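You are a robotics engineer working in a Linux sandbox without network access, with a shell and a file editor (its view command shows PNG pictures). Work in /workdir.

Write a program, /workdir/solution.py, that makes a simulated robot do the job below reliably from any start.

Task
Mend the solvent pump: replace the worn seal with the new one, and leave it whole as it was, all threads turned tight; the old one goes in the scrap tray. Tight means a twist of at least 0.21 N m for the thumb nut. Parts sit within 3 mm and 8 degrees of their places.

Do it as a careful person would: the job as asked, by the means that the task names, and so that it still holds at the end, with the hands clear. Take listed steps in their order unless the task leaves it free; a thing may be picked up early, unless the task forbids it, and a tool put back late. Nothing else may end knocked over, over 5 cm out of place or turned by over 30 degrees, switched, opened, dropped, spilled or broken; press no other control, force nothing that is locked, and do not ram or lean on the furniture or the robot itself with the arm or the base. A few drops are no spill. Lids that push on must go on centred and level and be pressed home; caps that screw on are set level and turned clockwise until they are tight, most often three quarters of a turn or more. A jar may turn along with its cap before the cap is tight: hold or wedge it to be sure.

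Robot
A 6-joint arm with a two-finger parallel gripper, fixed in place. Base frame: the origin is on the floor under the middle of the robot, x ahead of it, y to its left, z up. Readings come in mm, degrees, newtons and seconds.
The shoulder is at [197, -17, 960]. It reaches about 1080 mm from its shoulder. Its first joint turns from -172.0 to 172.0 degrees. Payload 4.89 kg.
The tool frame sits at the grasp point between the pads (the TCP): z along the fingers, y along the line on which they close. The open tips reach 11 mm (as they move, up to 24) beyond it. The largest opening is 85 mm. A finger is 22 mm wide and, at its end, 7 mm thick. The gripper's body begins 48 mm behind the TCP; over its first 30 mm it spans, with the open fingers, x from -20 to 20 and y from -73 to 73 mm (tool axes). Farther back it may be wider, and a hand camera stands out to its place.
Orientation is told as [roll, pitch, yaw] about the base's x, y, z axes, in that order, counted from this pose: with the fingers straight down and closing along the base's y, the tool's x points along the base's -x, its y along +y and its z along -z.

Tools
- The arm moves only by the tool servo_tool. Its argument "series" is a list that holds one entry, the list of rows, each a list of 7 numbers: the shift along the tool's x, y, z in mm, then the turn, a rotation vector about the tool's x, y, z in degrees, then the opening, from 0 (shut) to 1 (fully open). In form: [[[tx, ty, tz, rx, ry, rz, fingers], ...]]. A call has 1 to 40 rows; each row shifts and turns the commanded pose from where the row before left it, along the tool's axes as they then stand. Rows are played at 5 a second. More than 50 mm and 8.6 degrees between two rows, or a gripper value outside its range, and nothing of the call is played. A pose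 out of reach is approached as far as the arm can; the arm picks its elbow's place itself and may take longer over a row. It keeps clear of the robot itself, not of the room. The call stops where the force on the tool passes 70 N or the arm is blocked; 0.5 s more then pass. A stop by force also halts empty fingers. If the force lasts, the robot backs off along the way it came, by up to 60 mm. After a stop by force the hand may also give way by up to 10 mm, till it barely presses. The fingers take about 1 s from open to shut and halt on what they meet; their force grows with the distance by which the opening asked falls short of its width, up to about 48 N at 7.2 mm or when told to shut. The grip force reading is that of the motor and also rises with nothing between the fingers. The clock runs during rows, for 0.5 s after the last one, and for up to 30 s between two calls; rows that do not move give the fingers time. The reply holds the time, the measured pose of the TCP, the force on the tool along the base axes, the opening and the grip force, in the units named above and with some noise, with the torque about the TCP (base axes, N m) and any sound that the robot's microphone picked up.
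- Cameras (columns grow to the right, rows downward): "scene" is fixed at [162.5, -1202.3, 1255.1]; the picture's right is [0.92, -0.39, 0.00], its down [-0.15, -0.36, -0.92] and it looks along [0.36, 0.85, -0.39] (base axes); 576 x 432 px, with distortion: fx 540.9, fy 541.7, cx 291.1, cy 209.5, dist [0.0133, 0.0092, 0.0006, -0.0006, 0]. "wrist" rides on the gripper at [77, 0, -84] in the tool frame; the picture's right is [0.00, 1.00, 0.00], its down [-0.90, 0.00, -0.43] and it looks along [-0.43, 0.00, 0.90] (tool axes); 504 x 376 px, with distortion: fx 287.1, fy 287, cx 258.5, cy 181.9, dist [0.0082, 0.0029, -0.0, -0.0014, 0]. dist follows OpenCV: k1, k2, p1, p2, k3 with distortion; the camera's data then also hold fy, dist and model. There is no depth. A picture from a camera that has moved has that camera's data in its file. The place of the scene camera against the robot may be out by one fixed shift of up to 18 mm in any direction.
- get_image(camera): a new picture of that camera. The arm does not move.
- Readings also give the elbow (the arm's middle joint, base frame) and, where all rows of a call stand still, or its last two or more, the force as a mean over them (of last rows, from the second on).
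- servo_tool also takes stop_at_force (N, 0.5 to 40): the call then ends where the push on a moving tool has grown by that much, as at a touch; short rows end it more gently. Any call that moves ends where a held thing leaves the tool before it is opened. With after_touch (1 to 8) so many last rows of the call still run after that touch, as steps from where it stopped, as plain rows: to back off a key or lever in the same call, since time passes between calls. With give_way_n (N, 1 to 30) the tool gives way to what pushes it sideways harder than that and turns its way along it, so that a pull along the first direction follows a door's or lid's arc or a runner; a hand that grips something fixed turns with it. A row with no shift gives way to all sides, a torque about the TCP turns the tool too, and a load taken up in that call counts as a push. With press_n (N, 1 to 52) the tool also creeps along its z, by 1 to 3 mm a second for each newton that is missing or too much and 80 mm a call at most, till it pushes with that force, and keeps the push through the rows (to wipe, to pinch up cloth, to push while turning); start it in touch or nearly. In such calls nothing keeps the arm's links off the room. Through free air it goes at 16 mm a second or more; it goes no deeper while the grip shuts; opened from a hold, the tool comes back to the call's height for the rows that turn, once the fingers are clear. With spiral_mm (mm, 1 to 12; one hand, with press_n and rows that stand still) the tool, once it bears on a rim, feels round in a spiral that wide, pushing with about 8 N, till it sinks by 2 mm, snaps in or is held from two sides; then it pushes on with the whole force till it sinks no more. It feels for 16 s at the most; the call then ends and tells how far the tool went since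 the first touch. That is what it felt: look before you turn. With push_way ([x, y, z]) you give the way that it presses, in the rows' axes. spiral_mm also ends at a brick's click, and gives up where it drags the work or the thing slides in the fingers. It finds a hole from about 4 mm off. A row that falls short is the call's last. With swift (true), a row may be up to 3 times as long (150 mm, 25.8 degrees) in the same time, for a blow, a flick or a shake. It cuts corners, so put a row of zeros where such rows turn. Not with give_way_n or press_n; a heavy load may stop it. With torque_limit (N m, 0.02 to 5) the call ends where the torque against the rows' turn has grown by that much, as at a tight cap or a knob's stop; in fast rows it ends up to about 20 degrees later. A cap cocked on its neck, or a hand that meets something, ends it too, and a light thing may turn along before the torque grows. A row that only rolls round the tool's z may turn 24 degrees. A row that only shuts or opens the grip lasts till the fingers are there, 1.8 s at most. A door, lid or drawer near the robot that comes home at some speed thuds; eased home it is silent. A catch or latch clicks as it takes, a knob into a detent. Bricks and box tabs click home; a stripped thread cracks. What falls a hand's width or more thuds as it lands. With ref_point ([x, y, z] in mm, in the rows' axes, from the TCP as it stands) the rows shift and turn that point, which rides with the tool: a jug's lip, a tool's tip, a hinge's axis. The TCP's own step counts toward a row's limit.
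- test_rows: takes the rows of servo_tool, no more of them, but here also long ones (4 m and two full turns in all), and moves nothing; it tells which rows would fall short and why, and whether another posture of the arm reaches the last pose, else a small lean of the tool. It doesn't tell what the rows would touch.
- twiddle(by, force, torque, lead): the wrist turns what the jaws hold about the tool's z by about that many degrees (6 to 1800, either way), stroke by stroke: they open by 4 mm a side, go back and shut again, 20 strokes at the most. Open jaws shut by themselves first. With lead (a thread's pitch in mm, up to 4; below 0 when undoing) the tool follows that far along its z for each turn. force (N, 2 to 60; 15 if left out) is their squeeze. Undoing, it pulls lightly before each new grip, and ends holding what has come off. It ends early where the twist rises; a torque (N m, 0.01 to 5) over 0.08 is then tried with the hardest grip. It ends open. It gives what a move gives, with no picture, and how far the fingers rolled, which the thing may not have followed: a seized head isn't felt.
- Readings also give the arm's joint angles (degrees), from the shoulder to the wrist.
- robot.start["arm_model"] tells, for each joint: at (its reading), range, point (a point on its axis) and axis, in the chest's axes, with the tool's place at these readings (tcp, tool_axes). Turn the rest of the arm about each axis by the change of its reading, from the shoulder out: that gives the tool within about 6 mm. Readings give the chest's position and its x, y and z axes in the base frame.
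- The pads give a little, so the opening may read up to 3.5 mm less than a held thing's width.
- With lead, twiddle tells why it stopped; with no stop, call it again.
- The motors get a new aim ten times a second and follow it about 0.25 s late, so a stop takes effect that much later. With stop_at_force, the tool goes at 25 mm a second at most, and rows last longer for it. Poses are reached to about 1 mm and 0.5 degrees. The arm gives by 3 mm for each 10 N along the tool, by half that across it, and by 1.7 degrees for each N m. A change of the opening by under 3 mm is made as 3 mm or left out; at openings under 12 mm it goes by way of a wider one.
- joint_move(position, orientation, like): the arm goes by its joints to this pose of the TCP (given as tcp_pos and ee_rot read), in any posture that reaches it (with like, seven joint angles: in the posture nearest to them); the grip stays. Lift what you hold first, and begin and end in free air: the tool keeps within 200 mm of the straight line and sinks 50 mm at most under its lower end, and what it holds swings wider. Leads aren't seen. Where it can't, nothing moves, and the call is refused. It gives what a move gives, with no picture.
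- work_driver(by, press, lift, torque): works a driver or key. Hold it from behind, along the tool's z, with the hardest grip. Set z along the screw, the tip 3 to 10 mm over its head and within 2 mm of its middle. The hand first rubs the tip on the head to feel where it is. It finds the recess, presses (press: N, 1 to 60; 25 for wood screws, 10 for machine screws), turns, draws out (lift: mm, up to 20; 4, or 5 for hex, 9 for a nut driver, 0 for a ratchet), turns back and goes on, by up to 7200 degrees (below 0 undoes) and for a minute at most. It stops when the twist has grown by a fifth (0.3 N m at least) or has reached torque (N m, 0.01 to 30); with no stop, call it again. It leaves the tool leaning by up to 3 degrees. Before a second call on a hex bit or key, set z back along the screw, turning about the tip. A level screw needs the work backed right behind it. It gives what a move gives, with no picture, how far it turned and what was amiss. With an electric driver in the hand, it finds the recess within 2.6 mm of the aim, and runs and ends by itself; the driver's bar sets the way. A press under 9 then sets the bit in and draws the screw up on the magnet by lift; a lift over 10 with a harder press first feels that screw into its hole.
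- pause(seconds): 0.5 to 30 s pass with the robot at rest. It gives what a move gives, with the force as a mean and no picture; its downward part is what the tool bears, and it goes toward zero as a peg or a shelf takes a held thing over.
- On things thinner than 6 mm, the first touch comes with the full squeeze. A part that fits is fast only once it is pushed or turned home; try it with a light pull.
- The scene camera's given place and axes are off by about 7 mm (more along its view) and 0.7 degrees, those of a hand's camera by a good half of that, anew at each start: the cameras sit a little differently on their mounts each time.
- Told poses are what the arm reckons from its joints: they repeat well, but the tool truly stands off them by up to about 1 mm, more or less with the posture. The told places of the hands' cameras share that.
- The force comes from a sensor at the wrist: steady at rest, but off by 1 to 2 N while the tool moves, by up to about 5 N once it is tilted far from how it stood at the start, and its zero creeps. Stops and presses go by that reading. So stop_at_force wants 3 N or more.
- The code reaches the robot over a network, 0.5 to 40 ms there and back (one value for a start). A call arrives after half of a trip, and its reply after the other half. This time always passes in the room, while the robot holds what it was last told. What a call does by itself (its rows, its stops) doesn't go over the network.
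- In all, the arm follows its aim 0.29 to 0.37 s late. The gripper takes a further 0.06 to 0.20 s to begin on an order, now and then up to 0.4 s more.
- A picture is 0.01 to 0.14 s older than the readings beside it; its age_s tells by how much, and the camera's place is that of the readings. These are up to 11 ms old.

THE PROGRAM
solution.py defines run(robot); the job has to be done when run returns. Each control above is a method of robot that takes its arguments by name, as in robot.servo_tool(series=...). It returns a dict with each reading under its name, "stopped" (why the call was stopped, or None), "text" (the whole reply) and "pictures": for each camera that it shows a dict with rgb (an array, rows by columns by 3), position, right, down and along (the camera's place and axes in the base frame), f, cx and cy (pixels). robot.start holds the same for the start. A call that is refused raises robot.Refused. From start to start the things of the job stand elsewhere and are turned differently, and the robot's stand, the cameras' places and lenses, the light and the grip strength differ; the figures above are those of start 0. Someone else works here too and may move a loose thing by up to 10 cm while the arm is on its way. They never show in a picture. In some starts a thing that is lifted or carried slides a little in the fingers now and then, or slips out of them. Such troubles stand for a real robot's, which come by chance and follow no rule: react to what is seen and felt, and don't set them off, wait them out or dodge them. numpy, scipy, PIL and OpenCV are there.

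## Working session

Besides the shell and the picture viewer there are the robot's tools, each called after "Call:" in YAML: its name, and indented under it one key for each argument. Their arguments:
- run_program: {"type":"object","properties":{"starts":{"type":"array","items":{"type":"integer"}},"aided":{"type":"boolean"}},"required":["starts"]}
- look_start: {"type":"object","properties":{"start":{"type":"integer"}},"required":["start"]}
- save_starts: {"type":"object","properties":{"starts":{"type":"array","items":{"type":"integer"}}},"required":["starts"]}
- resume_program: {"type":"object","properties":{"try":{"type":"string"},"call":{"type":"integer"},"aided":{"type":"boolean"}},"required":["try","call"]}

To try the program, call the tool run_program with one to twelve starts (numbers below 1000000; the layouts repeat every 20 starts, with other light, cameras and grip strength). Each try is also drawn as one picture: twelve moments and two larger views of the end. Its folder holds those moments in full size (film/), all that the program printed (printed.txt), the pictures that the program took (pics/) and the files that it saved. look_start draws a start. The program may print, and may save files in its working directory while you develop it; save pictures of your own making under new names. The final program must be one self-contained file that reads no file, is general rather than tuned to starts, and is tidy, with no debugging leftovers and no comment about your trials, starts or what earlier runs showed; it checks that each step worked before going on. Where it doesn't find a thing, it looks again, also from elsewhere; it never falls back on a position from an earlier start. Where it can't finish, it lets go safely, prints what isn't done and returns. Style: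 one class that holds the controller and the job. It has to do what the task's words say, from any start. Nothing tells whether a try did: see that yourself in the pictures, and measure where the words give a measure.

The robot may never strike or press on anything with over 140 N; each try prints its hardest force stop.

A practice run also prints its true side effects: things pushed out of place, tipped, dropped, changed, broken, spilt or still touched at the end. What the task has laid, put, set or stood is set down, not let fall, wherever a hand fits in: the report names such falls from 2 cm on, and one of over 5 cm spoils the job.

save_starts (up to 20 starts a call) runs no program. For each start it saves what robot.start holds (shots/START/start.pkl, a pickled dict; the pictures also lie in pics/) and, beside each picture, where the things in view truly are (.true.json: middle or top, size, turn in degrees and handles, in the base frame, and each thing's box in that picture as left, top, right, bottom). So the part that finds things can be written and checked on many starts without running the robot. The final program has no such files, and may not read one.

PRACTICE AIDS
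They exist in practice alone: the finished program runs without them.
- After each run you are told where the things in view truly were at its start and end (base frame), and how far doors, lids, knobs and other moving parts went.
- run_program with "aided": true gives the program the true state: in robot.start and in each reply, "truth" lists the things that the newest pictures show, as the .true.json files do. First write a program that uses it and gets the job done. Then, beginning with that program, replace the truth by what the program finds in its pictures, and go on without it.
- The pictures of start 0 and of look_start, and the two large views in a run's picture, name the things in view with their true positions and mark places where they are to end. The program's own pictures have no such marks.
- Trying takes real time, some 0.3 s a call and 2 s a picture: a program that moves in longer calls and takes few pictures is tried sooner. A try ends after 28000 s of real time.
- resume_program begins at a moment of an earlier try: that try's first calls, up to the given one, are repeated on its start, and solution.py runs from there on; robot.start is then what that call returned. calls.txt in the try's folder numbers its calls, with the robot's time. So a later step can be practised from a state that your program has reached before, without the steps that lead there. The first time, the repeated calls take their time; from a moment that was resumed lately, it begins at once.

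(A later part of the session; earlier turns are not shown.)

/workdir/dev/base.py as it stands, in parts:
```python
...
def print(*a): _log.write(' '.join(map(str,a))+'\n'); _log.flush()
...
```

View /tmp/m.png

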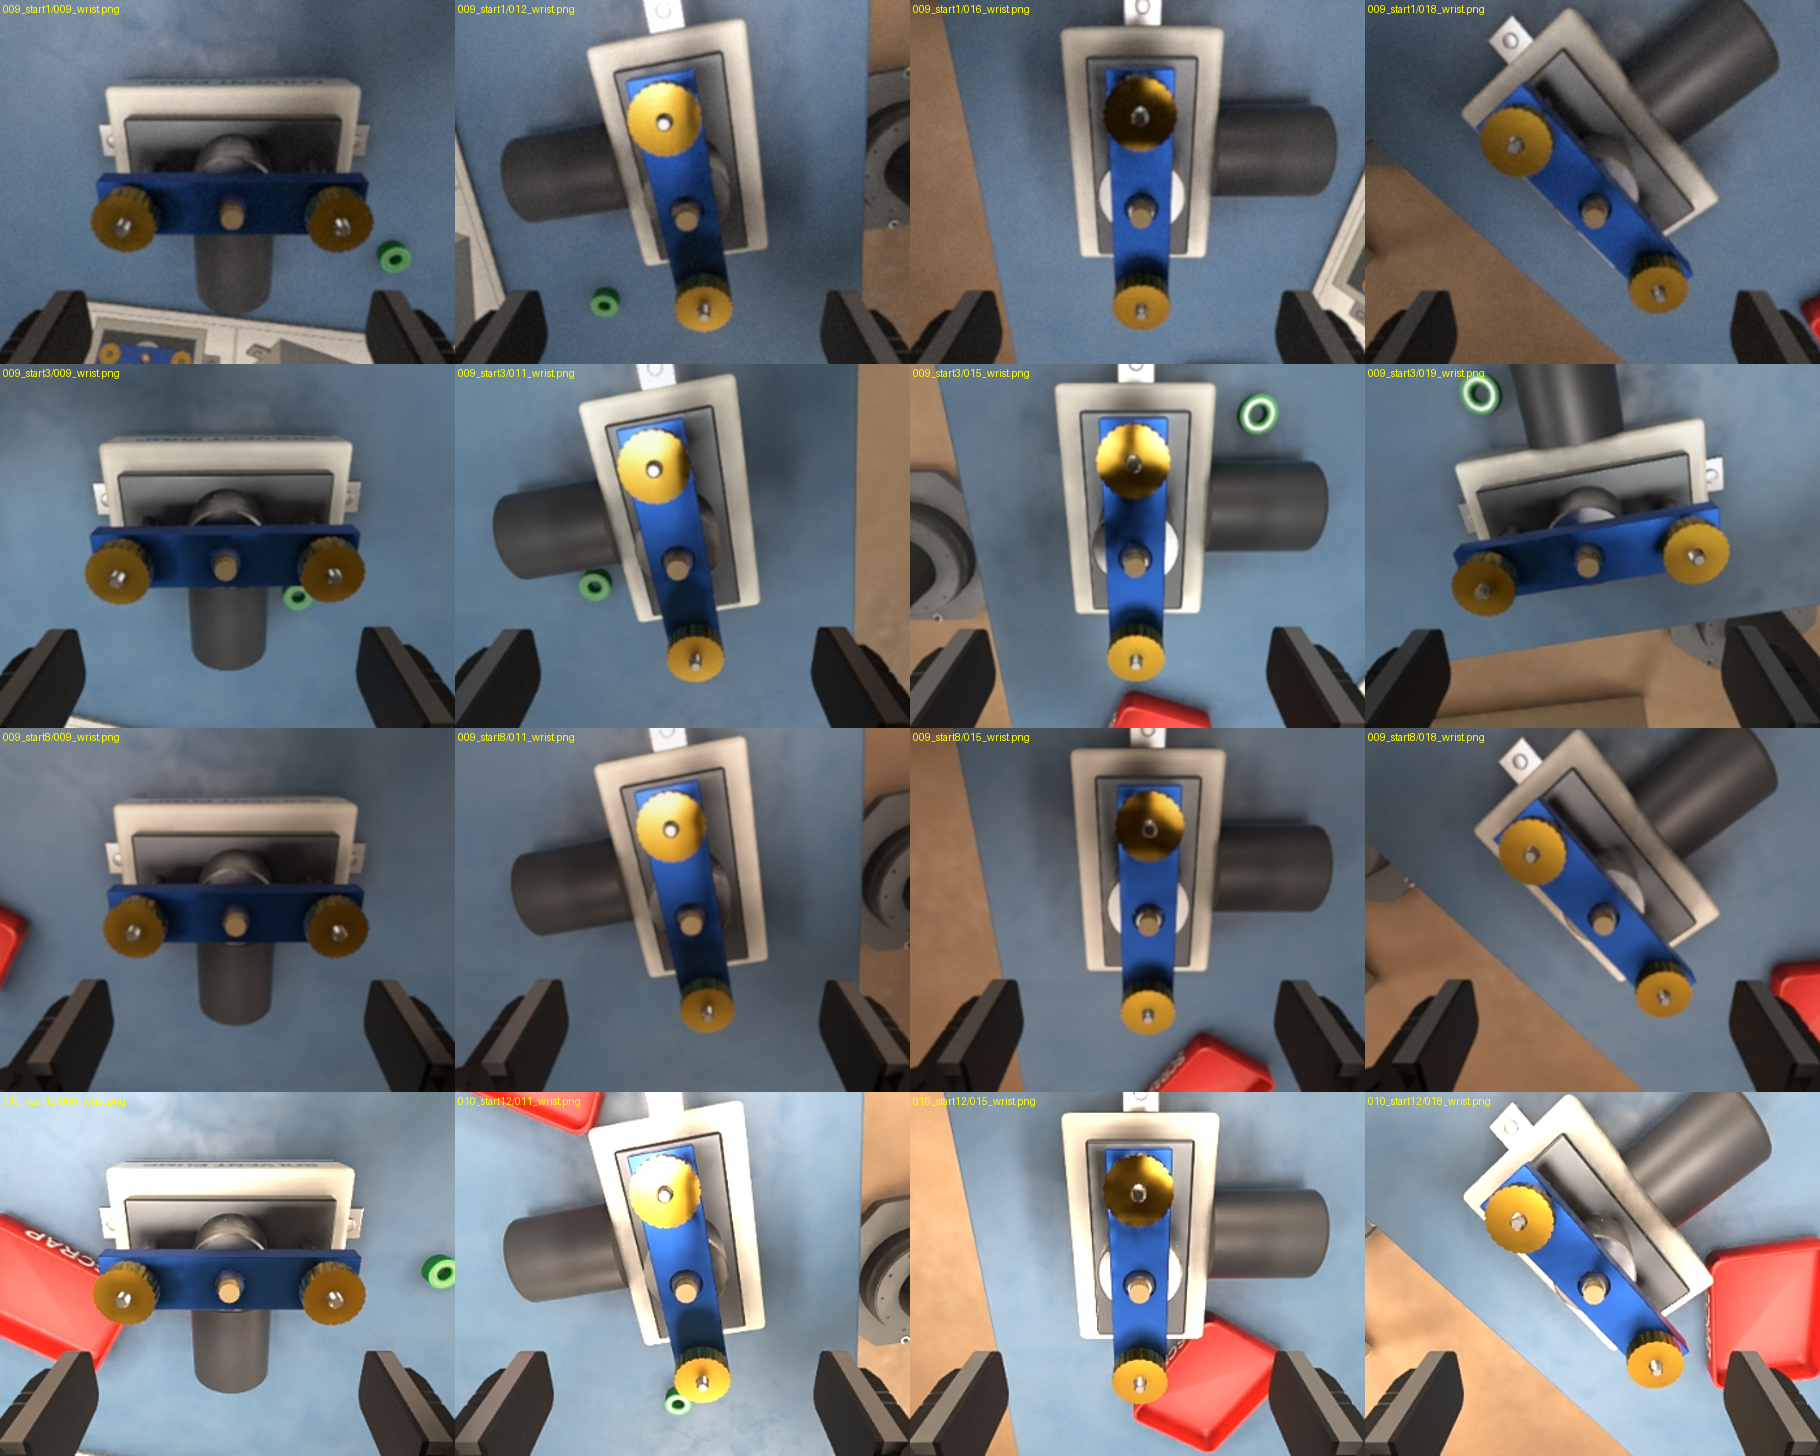

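```bash
cd /workdir
cat > dev/vis.py <<'E'
from types import SimpleNamespace
import cv2
import numpy as np
from scipy.ndimage import map_coordinates
from scipy.optimize import least_squares
from scipy.spatial.transform import Rotation

STUD_SPAN = 47.0

def unit(v):
    return v / np.linalg.norm(v, axis=-1, keepdims=True)

def ramp(x, low, high):
    return np.clip((x - low) / (high - low), 0.0, 1.0)

def turn_z(deg):
    return Rotation.from_euler("z", deg, degrees=True).as_matrix()

def make_view(picture):
    rgb = cv2.GaussianBlur(picture["rgb"].astype(np.float32), (0, 0), 0.8)
    axes = np.array([picture["right"], picture["down"], picture["along"]], float).T
    lens = np.array([[picture["f"], 0, picture["cx"]], [0, picture.get("fy", picture["f"]), picture["cy"]], [0, 0, 1.0]])
    return SimpleNamespace(rgb=rgb, eye=np.array(picture["position"], float), axes=Rotation.from_matrix(axes).as_matrix(),
                           lens=lens, dist=np.array(picture.get("dist", np.zeros(5)), float))

def corrected(view, mount):
    fixed = SimpleNamespace(**vars(view))
    fixed.eye = view.eye + view.axes @ mount[:3]
    fixed.axes = view.axes @ Rotation.from_rotvec(mount[3:], degrees=True).as_matrix()
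    return fixed

def project(view, points):
    q = (np.asarray(points, float) - view.eye) @ view.axes
    depth = np.maximum(q[..., 2], 1e-3)
    x, y = np.clip(q[..., 0] / depth, -3, 3), np.clip(q[..., 1] / depth, -3, 3)
    k1, k2, p1, p2, k3 = view.dist
    r2 = x * x + y * y
    radial = 1 + r2 * (k1 + r2 * (k2 + r2 * k3))
    xd = x * radial + 2 * p1 * x * y + p2 * (r2 + 2 * x * x)
    yd = y * radial + p1 * (r2 + 2 * y * y) + 2 * p2 * x * y
    return np.stack([view.lens[0, 0] * xd + view.lens[0, 2], view.lens[1, 1] * yd + view.lens[1, 2]], -1)

def on_level(view, pixels, z):
    flat = cv2.undistortPoints(np.asarray(pixels, float).reshape(-1, 1, 2), view.lens, view.dist).reshape(-1, 2)
    rays = np.c_[flat, np.ones(len(flat))] @ view.axes.T
    return view.eye + rays * ((z - view.eye[2]) / np.minimum(rays[:, 2], -1e-3))[:, None]

def sample(image, pixels, outside=0.0):
    at = [pixels[..., 1], pixels[..., 0]]
    if image.ndim == 2:
        return map_coordinates(image, at, order=1, cval=outside)
    return np.stack([map_coordinates(image[..., c], at, order=1, cval=outside) for c in range(image.shape[2])], -1)

def colours(view):
    r, g, b = np.moveaxis(view.rgb, -1, 0)
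    total = r + g + b + 15
    return SimpleNamespace(
        brass=ramp((g - b) / total, 0.12, 0.2) * ramp((r - g) / total, -0.02, 0.02) * ramp((r - g) / total, 0.34, 0.26),
        navy=ramp((b - r) / total, 0.2, 0.3),
        bench=ramp((b - r) / total, -0.01, 0.04),
        green=ramp((g - np.maximum(r, b)) / total, 0.02, 0.08),
        red=ramp((r - np.maximum(g, b)) / total, 0.2, 0.3) * ramp(np.abs(g - b) / total, 0.12, 0.07),
        pale=ramp(total, 150, 300) * ramp(np.abs(r - b) / total, 0.2, 0.12) * ramp((b - r) / total, 0.06, 0.02))

def pump_candidates(view, bench):
    tint = colours(view)
    rows, cols = np.nonzero(tint.brass > 0.6)
    if not len(rows):
        return []
    nuts = on_level(view, np.c_[cols, rows], bench + 121)
    nuts = nuts[np.hypot(nuts[:, 0], nuts[:, 1]) < 1200]
    nuts = np.unique(np.round(nuts / 3) * 3, axis=0)
    if not len(nuts):
        return []
    nuts = nuts[::1 + len(nuts) // 3000]
    nuts[:, 2] = bench
    disc = [(0, 0), (8, 0), (-8, 0), (0, 8), (0, -8)]
    probes = [(tint.brass, [(u, v + STUD_SPAN, 121) for u, v in disc]),
              (tint.brass, [(u, v - STUD_SPAN, 121) for u, v in disc]),
              (tint.navy, [(u, v, 108) for u in (-10, 10) for v in (-26, -16, 16, 26)]),
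              (tint.pale, [(u, v, 38) for u in (-38, 38) for v in (-65, 65)]),
              (tint.bench, [(-85, v, 0) for v in (-100, -50, 0, 50, 100)] + [(u, v, 0) for u in (-40, 40) for v in (-130, 130)])]
    found = []
    for heading in range(0, 360, 4):
        frame = turn_z(heading)
        middles = nuts - frame[:, 1] * STUD_SPAN
        middles = middles[middles[:, :2] @ frame[:2, 0] > 0]
        if len(middles):
            score = np.prod([0.1 + sample(image, project(view, middles[:, None] + np.array(points) @ frame.T)).mean(1)
                             for image, points in probes], axis=0)
            found.append((score.max(), middles[score.argmax()], float(heading)))
    distinct = []
    for item in sorted(found, key=lambda item: -item[0]):
        if all(np.linalg.norm(item[1] - other[1]) > 80 for other in distinct):
            distinct.append(item)
    return distinct
E
cat > dev/data.py <<'E'
import json,glob,numpy as np
from PIL import Image
def load(f):
    d=json.load(open(f[:-4]+'.json')); d['rgb']=np.array(Image.open(f).convert('RGB')); return d
def survey(i):
    d=f'/workdir/runs/{"009" if i<10 else "010"}_start{i}'
    T={}
    for t in json.load(open(d+'/truth.json')): T.setdefault(t['name'],t)
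    return load(d+'/pics/000_scene.png'),[load(f) for f in sorted(glob.glob(d+'/pics/*wrist.png'))[1:]],T
E
cat > /tmp/t1.py <<'E'
import sys,time; sys.path.insert(0,'/workdir/dev')
from vis import *; from data import *
for i in range(20):
    sc,ws,T=survey(i); P=np.array(T['pump head']['centre']); th=T['pump head']['yaw']+90
    out=f'{i:2d}'
    for p in (sc,ws[0]):
        t=time.time(); c=pump_candidates(make_view(p),740)
        out+=f' | {c[0][0]:.2f} {np.round((c[0][1]-P)[:2])} {(c[0][2]-th+180)%360-180:.0f} next {c[1][0] if len(c)>1 else 0:.2f} t{time.time()-t:.1f}'
    print(out)
E
python3 /tmp/t1.py
```

```text
 0 | 0.40 [22. -1.] 0 next 0.02 t0.0 | 0.72 [1. 5.] 0 next 0.01 t0.0
 1 | 0.57 [ -5. -24.] 0 next 0.00 t0.0 | 0.98 [4. 0.] 0 next 0.00 t0.0
 2 | 0.12 [-2. 16.] 0 next 0.03 t0.0 | 0.98 [-2.  1.] 0 next 0.00 t0.0
 3 | 0.51 [-13.   4.] -1 next 0.03 t0.0 | 0.98 [ 2. -2.] -1 next 0.00 t0.0
 4 | 0.25 [ 15. -31.] 0 next 0.03 t0.0 | 1.06 [ 3. -1.] 0 next 0.00 t0.0
 5 | 0.93 [-27.   9.] 0 next 0.00 t0.1 | 1.11 [ 0. -6.] 0 next 0.00 t0.0
 6 | 0.16 [-8. 46.] 0 next 0.02 t0.0 | 0.98 [-5.  4.] 0 next 0.00 t0.0
 7 | 0.48 [-9. -2.] -4 next 0.00 t0.0 | 1.06 [0. 1.] 0 next 0.00 t0.0
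 8 | 0.79 [14.  9.] 4 next 0.00 t0.1 | 0.81 [-4.  6.] 0 next 0.00 t0.0
 9 | 0.50 [15.  5.] 0 next 0.00 t0.0 | 0.96 [-3.  2.] 0 next 0.00 t0.0
10 | 0.49 [ 20. -14.] 0 next 0.00 t0.0 | 0.97 [-7.  1.] 0 next 0.00 t0.0
11 | 0.42 [  5. -38.] 0 next 0.02 t0.0 | 0.99 [-1.  4.] 0 next 0.00 t0.0
12 | 0.29 [ -1. -23.] -4 next 0.03 t0.0 | 0.63 [-4.  1.] 0 next 0.01 t0.0
13 | 0.07 [-9. 15.] 0 next 0.04 t0.1 | 0.93 [-3. -3.] 0 next 0.00 t0.0
14 | 0.16 [ -1. -17.] 0 next 0.04 t0.0 | 0.93 [-1. -5.] 0 next 0.01 t0.0
15 | 0.21 [6. 5.] 0 next 0.08 t0.1 | 0.98 [-3. -4.] 0 next 0.00 t0.0
16 | 0.78 [-3.  4.] 0 next 0.01 t0.1 | 1.00 [-3. -2.] 0 next 0.00 t0.0
17 | 0.36 [12.  2.] 0 next 0.02 t0.0 | 0.94 [-3. 11.] 0 next 0.00 t0.0
18 | 0.31 [ 15. -46.] 0 next 0.01 t0.0 | 1.12 [ 0. -1.] 0 next 0.00 t0.0
19 | 0.10 [10. 45.] 0 next 0.05 t0.0 | 0.75 [1. 3.] 0 next 0.00 t0.0
```

```bash
cd /workdir; cat >> dev/vis.py <<'E'

def ring(centre, radius, count=40, arc=(0, 360)):
    angles = np.radians(np.linspace(*arc, count, endpoint=arc != (0, 360)))
    out = np.c_[np.cos(angles), np.sin(angles), np.zeros(count)]
    return np.c_[np.asarray(centre) + radius * out, -out[:, 1], out[:, 0], out[:, 2]]

def line(start, end, count=12):
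    start, end = np.asarray(start, float), np.asarray(end, float)
    return np.c_[np.linspace(start, end, count), np.tile(unit(end - start), (count, 1))]

def drawn(view, edges, origin, frame):
    points = origin + edges[:, :3] @ frame.T
    pixels = project(view, points)
    along = unit(project(view, points + 0.2 * edges[:, 3:] @ frame.T) - pixels + 1e-9)
    return pixels, np.c_[-along[:, 1], along[:, 0]]

def contrast(view, pixels, normals):
    a, b = sample(view.rgb, pixels + 0.8 * normals, np.nan), sample(view.rgb, pixels - 0.8 * normals, np.nan)
    return np.nan_to_num(np.linalg.norm(a - b, axis=-1) / (np.linalg.norm(a + b, axis=-1) / 2 + 60))

def best_shift(view, pixels, normals, reach):
    steps = np.arange(-reach, reach + 0.1)
    shifts = np.stack(np.meshgrid(steps, steps), -1).reshape(-1, 2)
    score = np.minimum(contrast(view, pixels + shifts[:, None], normals), 0.15).mean(1)
    return shifts[score.argmax()]

def nearest_edges(view, pixels, normals, reach):
    steps = np.arange(-reach, reach + 0.01, 0.125)
    profile = contrast(view, pixels[:, None] + steps[:, None] * normals[:, None], normals[:, None])
    peaks = np.zeros_like(profile)
    peaks[:, 1:-1] = profile[:, 1:-1] * ((profile[:, 1:-1] >= profile[:, 2:]) & (profile[:, 1:-1] > profile[:, :-2]))
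    best = (np.sqrt(peaks) * np.exp(-0.5 * (steps / reach) ** 2 * 2)).argmax(1)
    return pixels + steps[best][:, None] * normals, ramp(peaks[np.arange(len(best)), best], 0.025, 0.1)

def fit_edges(draw, start, slack, search):
    """draw(params) -> [(view, pixels, normals)]"""
    params = np.array(start, float)
    for reach in (None, 3.0, 2.5, 2.0, 1.5):
        targets = []
        for view, pixels, normals in draw(params):
            if reach is None:
                targets.append((*nearest_edges(view, pixels + best_shift(view, pixels, normals, search), normals, 2.0), normals))
            else:
                targets.append((*nearest_edges(view, pixels, normals, reach), normals))
        def misses(p):
            return np.concatenate([((pixels - goal) * normals).sum(1) for (_, pixels, _), (goal, _, normals) in zip(draw(p), targets)])
        weight = np.concatenate([t[1] for t in targets])
        for _ in range(3):
            w = weight / (1 + (misses(params) / (0.6 if reach else 8.0)) ** 2)
            params = least_squares(lambda p: np.r_[np.sqrt(w) * misses(p), 2 * (p - start) / slack], params, method="lm", max_nfev=3*(len(params)+1)).x
    return params, float(np.mean(weight * (np.abs(misses(params)) < 1.0))), misses(params), weight

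def pump_edges():
    return np.vstack([ring((0, STUD_SPAN, 127), 13.75, 48), ring((0, -STUD_SPAN, 127), 13.75, 48), ring((0, 0, 122), 4.8, 16)] +
                     [line((u, s*12, 112), (u, s*30, 112), 6) for u in (-14, 14) for s in (-1,1)])
E
cat > /tmp/t2.py <<'E'
import sys,time; sys.path.insert(0,'/workdir/dev')
from vis import *; from data import *
E=pump_edges(); tiles=[]
for i in range(20):
    sc,ws,T=survey(i); P=np.array(T['pump head']['centre']); th=T['pump head']['yaw']+90
    _,m,h=pump_candidates(make_view(ws[0]),740)[0]
    out=f'{i:2d}'
    for sel in ([3,4,5],[3,4,5,6],[0,3,4,5]):
        views=[make_view(ws[k]) for k in sel]
        draw=lambda p:[(v,*drawn(corrected(v,p[3:]),E,np.array([p[0],p[1],740]),turn_z(p[2]))) for v in views]
        t=time.time()
        p,q,ms,w=fit_edges(draw,np.r_[m[:2],h,np.zeros(6)],np.array([10,10,5,4,4,4,.5,.5,.5]),24)
        out+=f' | {np.round(p[:2]-P[:2],2)} {(p[2]-th+180)%360-180:.2f} q{q:.2f}'
        if sel==[3,4,5,6]: out+=f' {np.round(p[3:],1)}'
        if sel==[3,4,5] and i in (1,3,12):
            for k,(v,px,n) in zip(sel,draw(p)):
                im=cv2.resize(ws[k]['rgb'],None,fx=3,fy=3,interpolation=cv2.INTER_CUBIC)
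                for x in px: cv2.circle(im,tuple(np.int32(x*3+1.5)),1,(255,0,0),-1)
                tiles.append(im[210:900,420:1140])
    print(out,f'{time.time()-t:.1f}s')
Image.fromarray(np.vstack([np.hstack(tiles[k:k+3]) for k in (0,3)])).save('/tmp/m.png')
E
python3 /tmp/t2.py
```

```text
 0 | [0.08 1.72] 0.28 q0.48 | [-0.24  1.96] 0.03 q0.43 [-0.6  0.9 -3.7 -0.1 -0.   0. ] | [0.09 1.05] 0.29 q0.71 0.5s
 1 | [0.12 0.59] 0.08 q0.82 | [0.08 0.65] 0.12 q0.85 [ 0.9 -5.5  3.5  0.  -0.  -0. ] | [0.12 0.59] 0.03 q0.84 0.5s
 2 | [0.28 0.04] 0.17 q0.93 | [0.36 0.06] 0.18 q0.93 [ 1.1 -2.  -0.1 -0.2  0.   0. ] | [0.26 0.05] 0.16 q0.95 0.5s
 3 | [0.39 1.02] 0.35 q0.92 | [0.4  1.06] 0.38 q0.92 [ 3.5  1.6  3.4  0.2  0.1 -0. ] | [0.39 1.02] 0.40 q0.93 0.5s
 4 | [ 0.65 -0.87] -0.41 q0.90 | [ 0.62 -0.84] -0.42 q0.91 [ 1.  -2.6  1.4  0.2  0.1  0. ] | [ 0.65 -0.86] -0.36 q0.91 0.5s
 5 | [0.15 0.21] 0.19 q0.86 | [0.15 0.11] 0.17 q0.88 [ 5.4  0.3 -4.   0.1  0.5  0.1] | [0.14 0.2 ] 0.25 q0.88 0.5s
 6 | [ 0.4  -0.14] -0.08 q0.92 | [ 0.38 -0.19] -0.08 q0.91 [-1.7  0.9  5.3 -0.2  0.   0. ] | [ 0.39 -0.15] -0.06 q0.94 0.5s
 7 | [ 0.9  -0.48] -0.00 q0.91 | [ 0.95 -0.52] -0.01 q0.93 [ 1.7  0.1 -2.2 -0.1  0.  -0. ] | [ 0.89 -0.49] -0.01 q0.93 0.5s
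 8 | [-0.12 -0.44] -0.11 q0.87 | [-0.1  -0.41] -0.15 q0.89 [-2.2  2.9 -5.4 -0.2 -0.   0. ] | [-0.13 -0.44] -0.15 q0.88 0.5s
 9 | [-0.32 -0.16] 0.19 q0.92 | [-0.34 -0.17] 0.16 q0.92 [ 1.5  3.2 -4.1  0.   0.1 -0. ] | [-0.32 -0.16] 0.18 q0.93 0.5s
10 | [ 0.08 -0.02] -0.05 q0.88 | [ 0.07 -0.08] -0.09 q0.90 [ 2.2  4.5 -1.4 -0.1  0.  -0.1] | [ 0.08 -0.02] -0.06 q0.89 0.5s
11 | [0.66 0.43] -0.11 q0.93 | [0.69 0.41] -0.14 q0.94 [-2.4 -0.1  1.1  0.  -0.3 -0.1] | [0.65 0.42] -0.12 q0.94 0.5s
12 | [-0.6  -0.15] 0.07 q0.92 | [-0.58 -0.08] 0.04 q0.94 [ 1.   2.  -1.1  0.   0.1  0. ] | [-0.61 -0.15] 0.08 q0.93 0.5s
13 | [0.67 0.58] 0.43 q0.93 | [0.68 0.59] 0.41 q0.94 [ 3.   1.2 -3.5 -0.1  0.5  0.2] | [0.67 0.59] 0.50 q0.95 0.5s
14 | [ 0.53 -0.39] -0.24 q0.90 | [ 0.58 -0.37] -0.27 q0.90 [ 0.7  0.4  3.4 -0.1  0.1  0. ] | [ 0.53 -0.4 ] -0.22 q0.91 0.5s
15 | [-1.27 -0.05] -0.46 q0.85 | [-1.2  -0.06] -0.46 q0.84 [ 2.5 -1.6  2.8  0.   0.3  0.1] | [-1.29 -0.05] -0.40 q0.87 0.5s
16 | [-0.42  0.46] -0.35 q0.93 | [-0.37  0.34] -0.35 q0.91 [-1.   1.4  3.3  0.1 -0.   0. ] | [-0.43  0.46] -0.32 q0.94 0.5s
17 | [-0.05  1.04] 0.10 q0.92 | [0.02 1.03] 0.09 q0.94 [-5.3 -1.3  0.7 -0.2  0.1  0.2] | [-0.06  1.03] 0.11 q0.94 0.5s
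18 | [ 0.22 -0.16] -0.14 q0.89 | [ 0.26 -0.28] -0.13 q0.88 [-1.7 -0.2 -6.6  0.  -0.1 -0. ] | [ 0.2  -0.16] -0.13 q0.91 0.5s
19 | [ 0.67 -0.68] 0.15 q0.52 | [ 0.41 -0.6 ] 0.14 q0.49 [ 0.2  1.  -5.7 -0.1  0.   0. ] | [ 0.47 -0.67] 0.25 q0.67 0.5s
```

View /tmp/m.png

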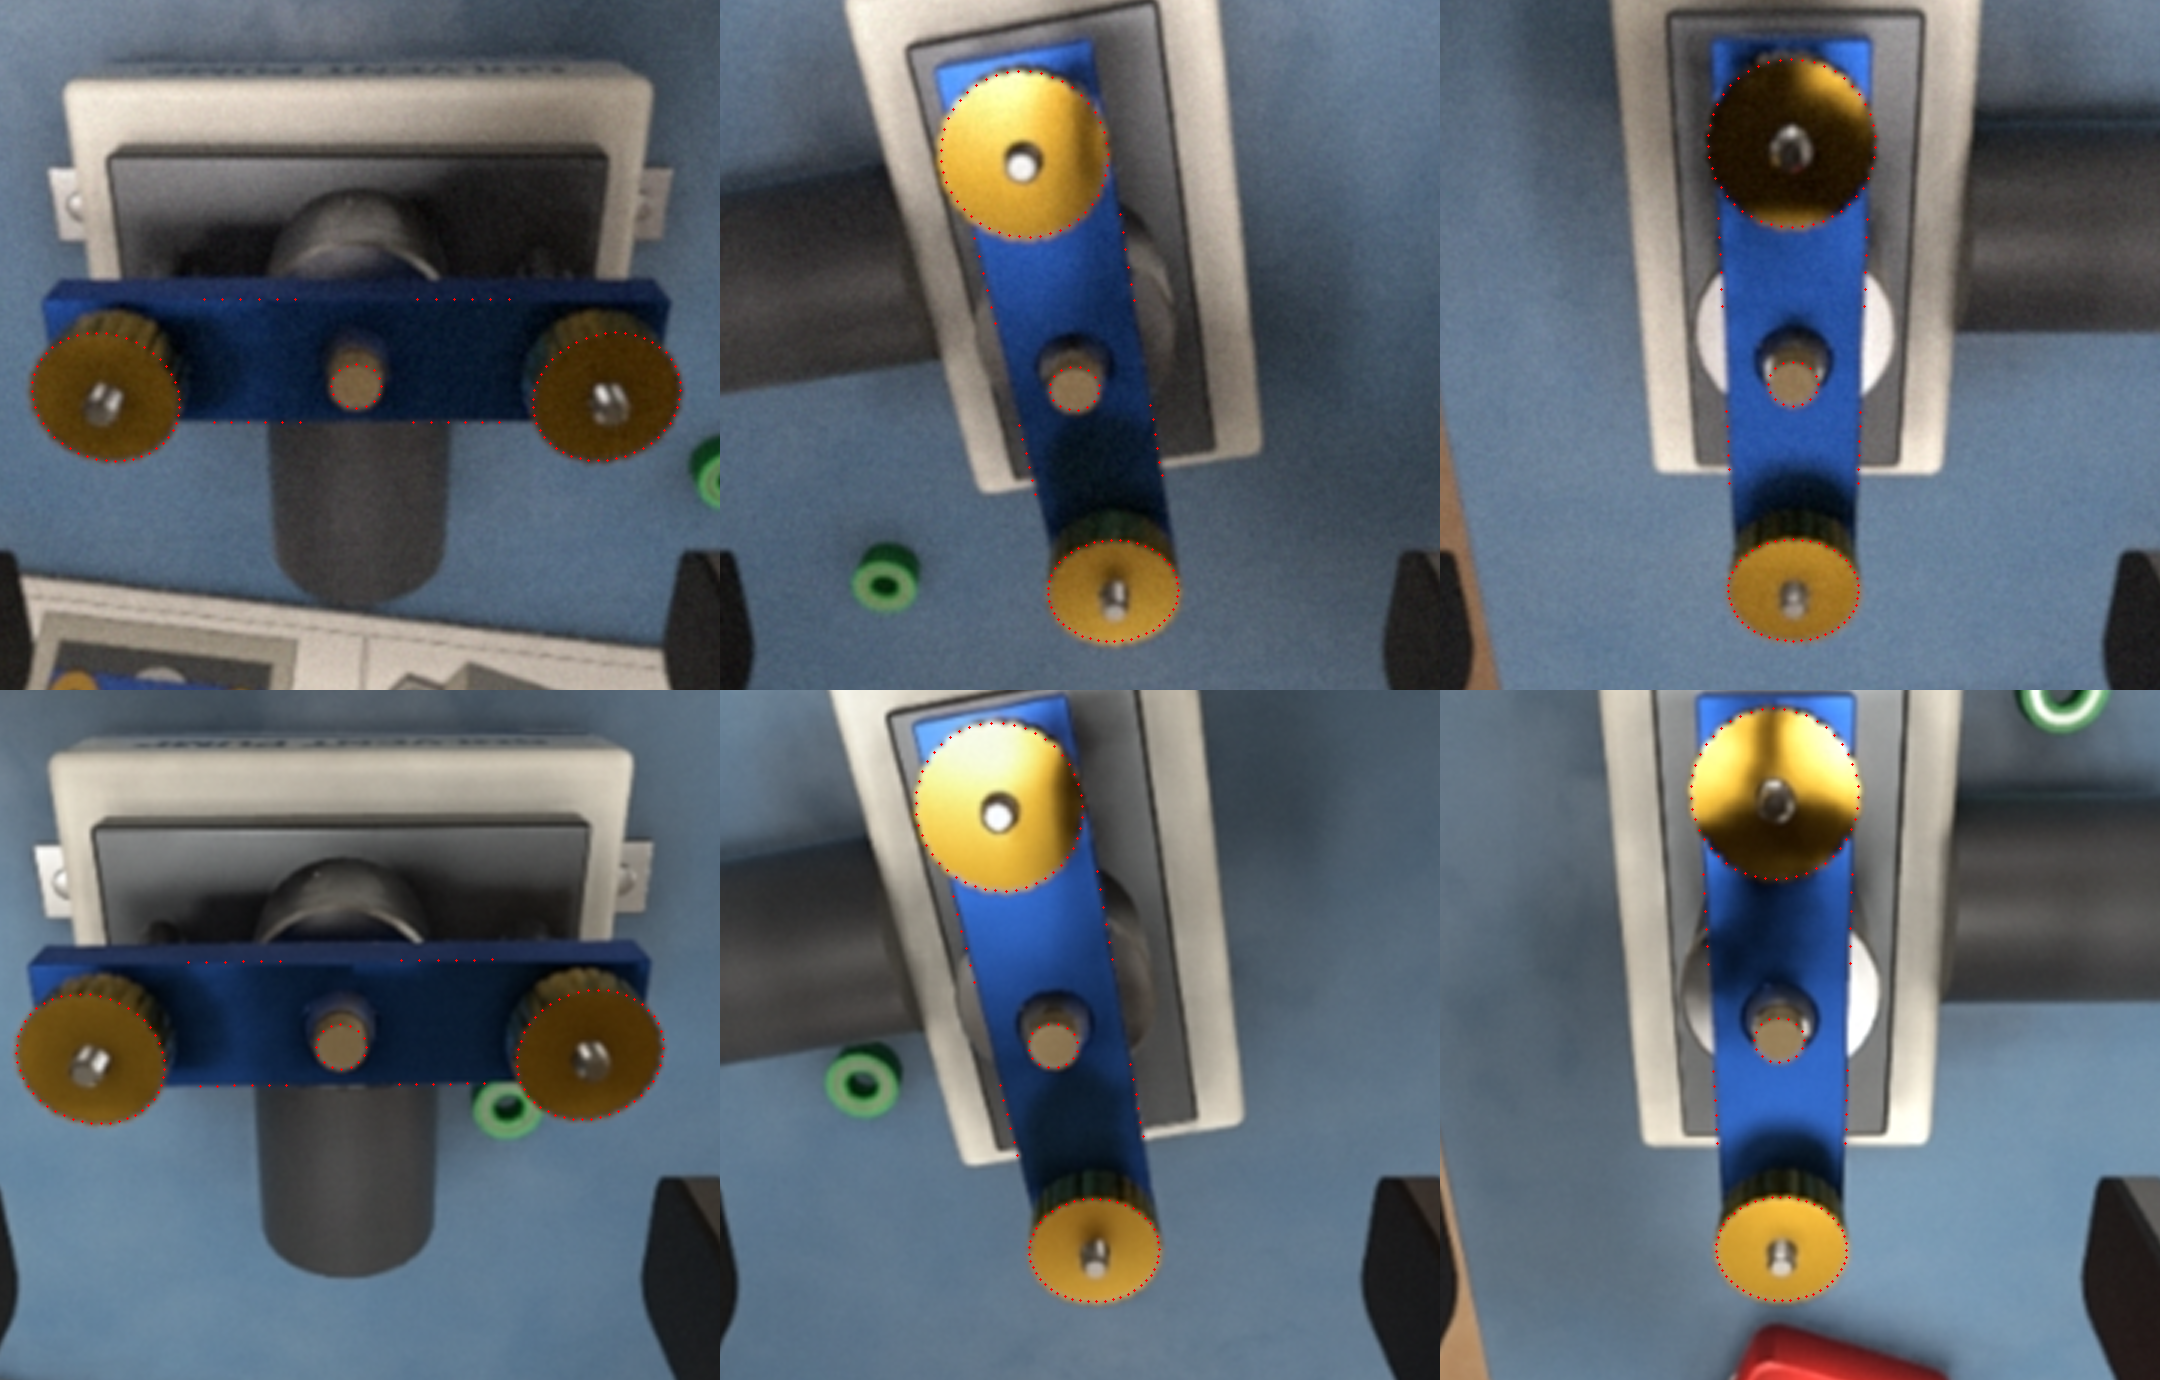

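```bash
cd /workdir && ls && ls dev runs && cat dev/vis.py
```

```text
dev
pics
runs
shots
solution.py
start0
dev:
base.py
data.py
e1.py
e2.py
e3.py
e4.py
e5.py
e6.py
e7.py
mont.py
vis.py

runs:
002_start1
003_start0
004_start0
005_start0
006_start0
007_start0
008_start0
009_start0
009_start1
009_start2
009_start3
009_start4
009_start5
009_start6
009_start7
009_start8
009_start9
010_start10
010_start11
010_start12
010_start13
010_start14
010_start15
010_start16
010_start17
010_start18
010_start19
from types import SimpleNamespace
import cv2
import numpy as np
from scipy.ndimage import map_coordinates
from scipy.optimize import least_squares
from scipy.spatial.transform import Rotation

STUD_SPAN = 47.0

def unit(v):
    return v / np.linalg.norm(v, axis=-1, keepdims=True)

def ramp(x, low, high):
    return np.clip((x - low) / (high - low), 0.0, 1.0)

def turn_z(deg):
    return Rotation.from_euler("z", deg, degrees=True).as_matrix()

def make_view(picture):
    rgb = cv2.GaussianBlur(picture["rgb"].astype(np.float32), (0, 0), 0.8)
    axes = np.array([picture["right"], picture["down"], picture["along"]], float).T
    lens = np.array([[picture["f"], 0, picture["cx"]], [0, picture.get("fy", picture["f"]), picture["cy"]], [0, 0, 1.0]])
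    return SimpleNamespace(rgb=rgb, eye=np.array(picture["position"], float), axes=Rotation.from_matrix(axes).as_matrix(),
                           lens=lens, dist=np.array(picture.get("dist", np.zeros(5)), float))

def corrected(view, mount):
    fixed = SimpleNamespace(**vars(view))
    fixed.eye = view.eye + view.axes @ mount[:3]
    fixed.axes = view.axes @ Rotation.from_rotvec(mount[3:], degrees=True).as_matrix()
    return fixed

def project(view, points):
    q = (np.asarray(points, float) - view.eye) @ view.axes
    depth = np.maximum(q[..., 2], 1e-3)
    x, y = np.clip(q[..., 0] / depth, -3, 3), np.clip(q[..., 1] / depth, -3, 3)
    k1, k2, p1, p2, k3 = view.dist
    r2 = x * x + y * y
    radial = 1 + r2 * (k1 + r2 * (k2 + r2 * k3))
    xd = x * radial + 2 * p1 * x * y + p2 * (r2 + 2 * x * x)
    yd = y * radial + p1 * (r2 + 2 * y * y) + 2 * p2 * x * y
    return np.stack([view.lens[0, 0] * xd + view.lens[0, 2], view.lens[1, 1] * yd + view.lens[1, 2]], -1)

def on_level(view, pixels, z):
    flat = cv2.undistortPoints(np.asarray(pixels, float).reshape(-1, 1, 2), view.lens, view.dist).reshape(-1, 2)
    rays = np.c_[flat, np.ones(len(flat))] @ view.axes.T
    return view.eye + rays * ((z - view.eye[2]) / np.minimum(rays[:, 2], -1e-3))[:, None]

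def sample(image, pixels, outside=0.0):
    at = [pixels[..., 1], pixels[..., 0]]
    if image.ndim == 2:
        return map_coordinates(image, at, order=1, cval=outside)
    return np.stack([map_coordinates(image[..., c], at, order=1, cval=outside) for c in range(image.shape[2])], -1)

def colours(view):
    r, g, b = np.moveaxis(view.rgb, -1, 0)
    total = r + g + b + 15
    return SimpleNamespace(
        brass=ramp((g - b) / total, 0.12, 0.2) * ramp((r - g) / total, -0.02, 0.02) * ramp((r - g) / total, 0.34, 0.26),
        navy=ramp((b - r) / total, 0.2, 0.3),
        bench=ramp((b - r) / total, -0.01, 0.04),
        green=ramp((g - np.maximum(r, b)) / total, 0.02, 0.08),
        red=ramp((r - np.maximum(g, b)) / total, 0.2, 0.3) * ramp(np.abs(g - b) / total, 0.12, 0.07),
        pale=ramp(total, 150, 300) * ramp(np.abs(r - b) / total, 0.2, 0.12) * ramp((b - r) / total, 0.06, 0.02))

def pump_candidates(view, bench):
    tint = colours(view)
    rows, cols = np.nonzero(tint.brass > 0.6)
    if not len(rows):
        return []
    nuts = on_level(view, np.c_[cols, rows], bench + 121)
    nuts = nuts[np.hypot(nuts[:, 0], nuts[:, 1]) < 1200]
    nuts = np.unique(np.round(nuts / 3) * 3, axis=0)
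    if not len(nuts):
        return []
    nuts = nuts[::1 + len(nuts) // 3000]
    nuts[:, 2] = bench
    disc = [(0, 0), (8, 0), (-8, 0), (0, 8), (0, -8)]
    probes = [(tint.brass, [(u, v + STUD_SPAN, 121) for u, v in disc]),
              (tint.brass, [(u, v - STUD_SPAN, 121) for u, v in disc]),
              (tint.navy, [(u, v, 108) for u in (-10, 10) for v in (-26, -16, 16, 26)]),
              (tint.pale, [(u, v, 38) for u in (-38, 38) for v in (-65, 65)]),
              (tint.bench, [(-85, v, 0) for v in (-100, -50, 0, 50, 100)] + [(u, v, 0) for u in (-40, 40) for v in (-130, 130)])]
    found = []
    for heading in range(0, 360, 4):
        frame = turn_z(heading)
        middles = nuts - frame[:, 1] * STUD_SPAN
        middles = middles[middles[:, :2] @ frame[:2, 0] > 0]
        if len(middles):
            score = np.prod([0.1 + sample(image, project(view, middles[:, None] + np.array(points) @ frame.T)).mean(1)
                             for image, points in probes], axis=0)
            found.append((score.max(), middles[score.argmax()], float(heading)))
    distinct = []
    for item in sorted(found, key=lambda item: -item[0]):
        if all(np.linalg.norm(item[1] - other[1]) > 80 for other in distinct):
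            distinct.append(item)
    return distinct

def ring(centre, radius, count=40, arc=(0, 360)):
    angles = np.radians(np.linspace(*arc, count, endpoint=arc != (0, 360)))
    out = np.c_[np.cos(angles), np.sin(angles), np.zeros(count)]
    return np.c_[np.asarray(centre) + radius * out, -out[:, 1], out[:, 0], out[:, 2]]

def line(start, end, count=12):
    start, end = np.asarray(start, float), np.asarray(end, float)
    return np.c_[np.linspace(start, end, count), np.tile(unit(end - start), (count, 1))]

def drawn(view, edges, origin, frame):
    points = origin + edges[:, :3] @ frame.T
    pixels = project(view, points)
    along = unit(project(view, points + 0.2 * edges[:, 3:] @ frame.T) - pixels + 1e-9)
    return pixels, np.c_[-along[:, 1], along[:, 0]]

def contrast(view, pixels, normals):
    a, b = sample(view.rgb, pixels + 0.8 * normals, np.nan), sample(view.rgb, pixels - 0.8 * normals, np.nan)
    return np.nan_to_num(np.linalg.norm(a - b, axis=-1) / (np.linalg.norm(a + b, axis=-1) / 2 + 60))

def best_shift(view, pixels, normals, reach):
    steps = np.arange(-reach, reach + 0.1)
    shifts = np.stack(np.meshgrid(steps, steps), -1).reshape(-1, 2)
    score = np.minimum(contrast(view, pixels + shifts[:, None], normals), 0.15).mean(1)
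    return shifts[score.argmax()]

def nearest_edges(view, pixels, normals, reach):
    steps = np.arange(-reach, reach + 0.01, 0.125)
    profile = contrast(view, pixels[:, None] + steps[:, None] * normals[:, None], normals[:, None])
    peaks = np.zeros_like(profile)
    peaks[:, 1:-1] = profile[:, 1:-1] * ((profile[:, 1:-1] >= profile[:, 2:]) & (profile[:, 1:-1] > profile[:, :-2]))
    best = (np.sqrt(peaks) * np.exp(-0.5 * (steps / reach) ** 2 * 2)).argmax(1)
    return pixels + steps[best][:, None] * normals, ramp(peaks[np.arange(len(best)), best], 0.025, 0.1)

def fit_edges(draw, start, slack, search):
    """draw(params) -> [(view, pixels, normals)]"""
    params = np.array(start, float)
    for reach in (None, 3.0, 2.5, 2.0, 1.5):
        targets = []
        for view, pixels, normals in draw(params):
            if reach is None:
                targets.append((*nearest_edges(view, pixels + best_shift(view, pixels, normals, search), normals, 2.0), normals))
            else:
                targets.append((*nearest_edges(view, pixels, normals, reach), normals))
        def misses(p):
            return np.concatenate([((pixels - goal) * normals).sum(1) for (_, pixels, _), (goal, _, normals) in zip(draw(p), targets)])
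        weight = np.concatenate([t[1] for t in targets])
        for _ in range(3):
            w = weight / (1 + (misses(params) / (0.6 if reach else 8.0)) ** 2)
            params = least_squares(lambda p: np.r_[np.sqrt(w) * misses(p), 2 * (p - start) / slack], params, method="lm", max_nfev=3*(len(params)+1)).x
    return params, float(np.mean(weight * (np.abs(misses(params)) < 1.0))), misses(params), weight

def pump_edges():
    return np.vstack([ring((0, STUD_SPAN, 127), 13.75, 48), ring((0, -STUD_SPAN, 127), 13.75, 48), ring((0, 0, 122), 4.8, 16)] +
                     [line((u, s*12, 112), (u, s*30, 112), 6) for u in (-14, 14) for s in (-1,1)])
```

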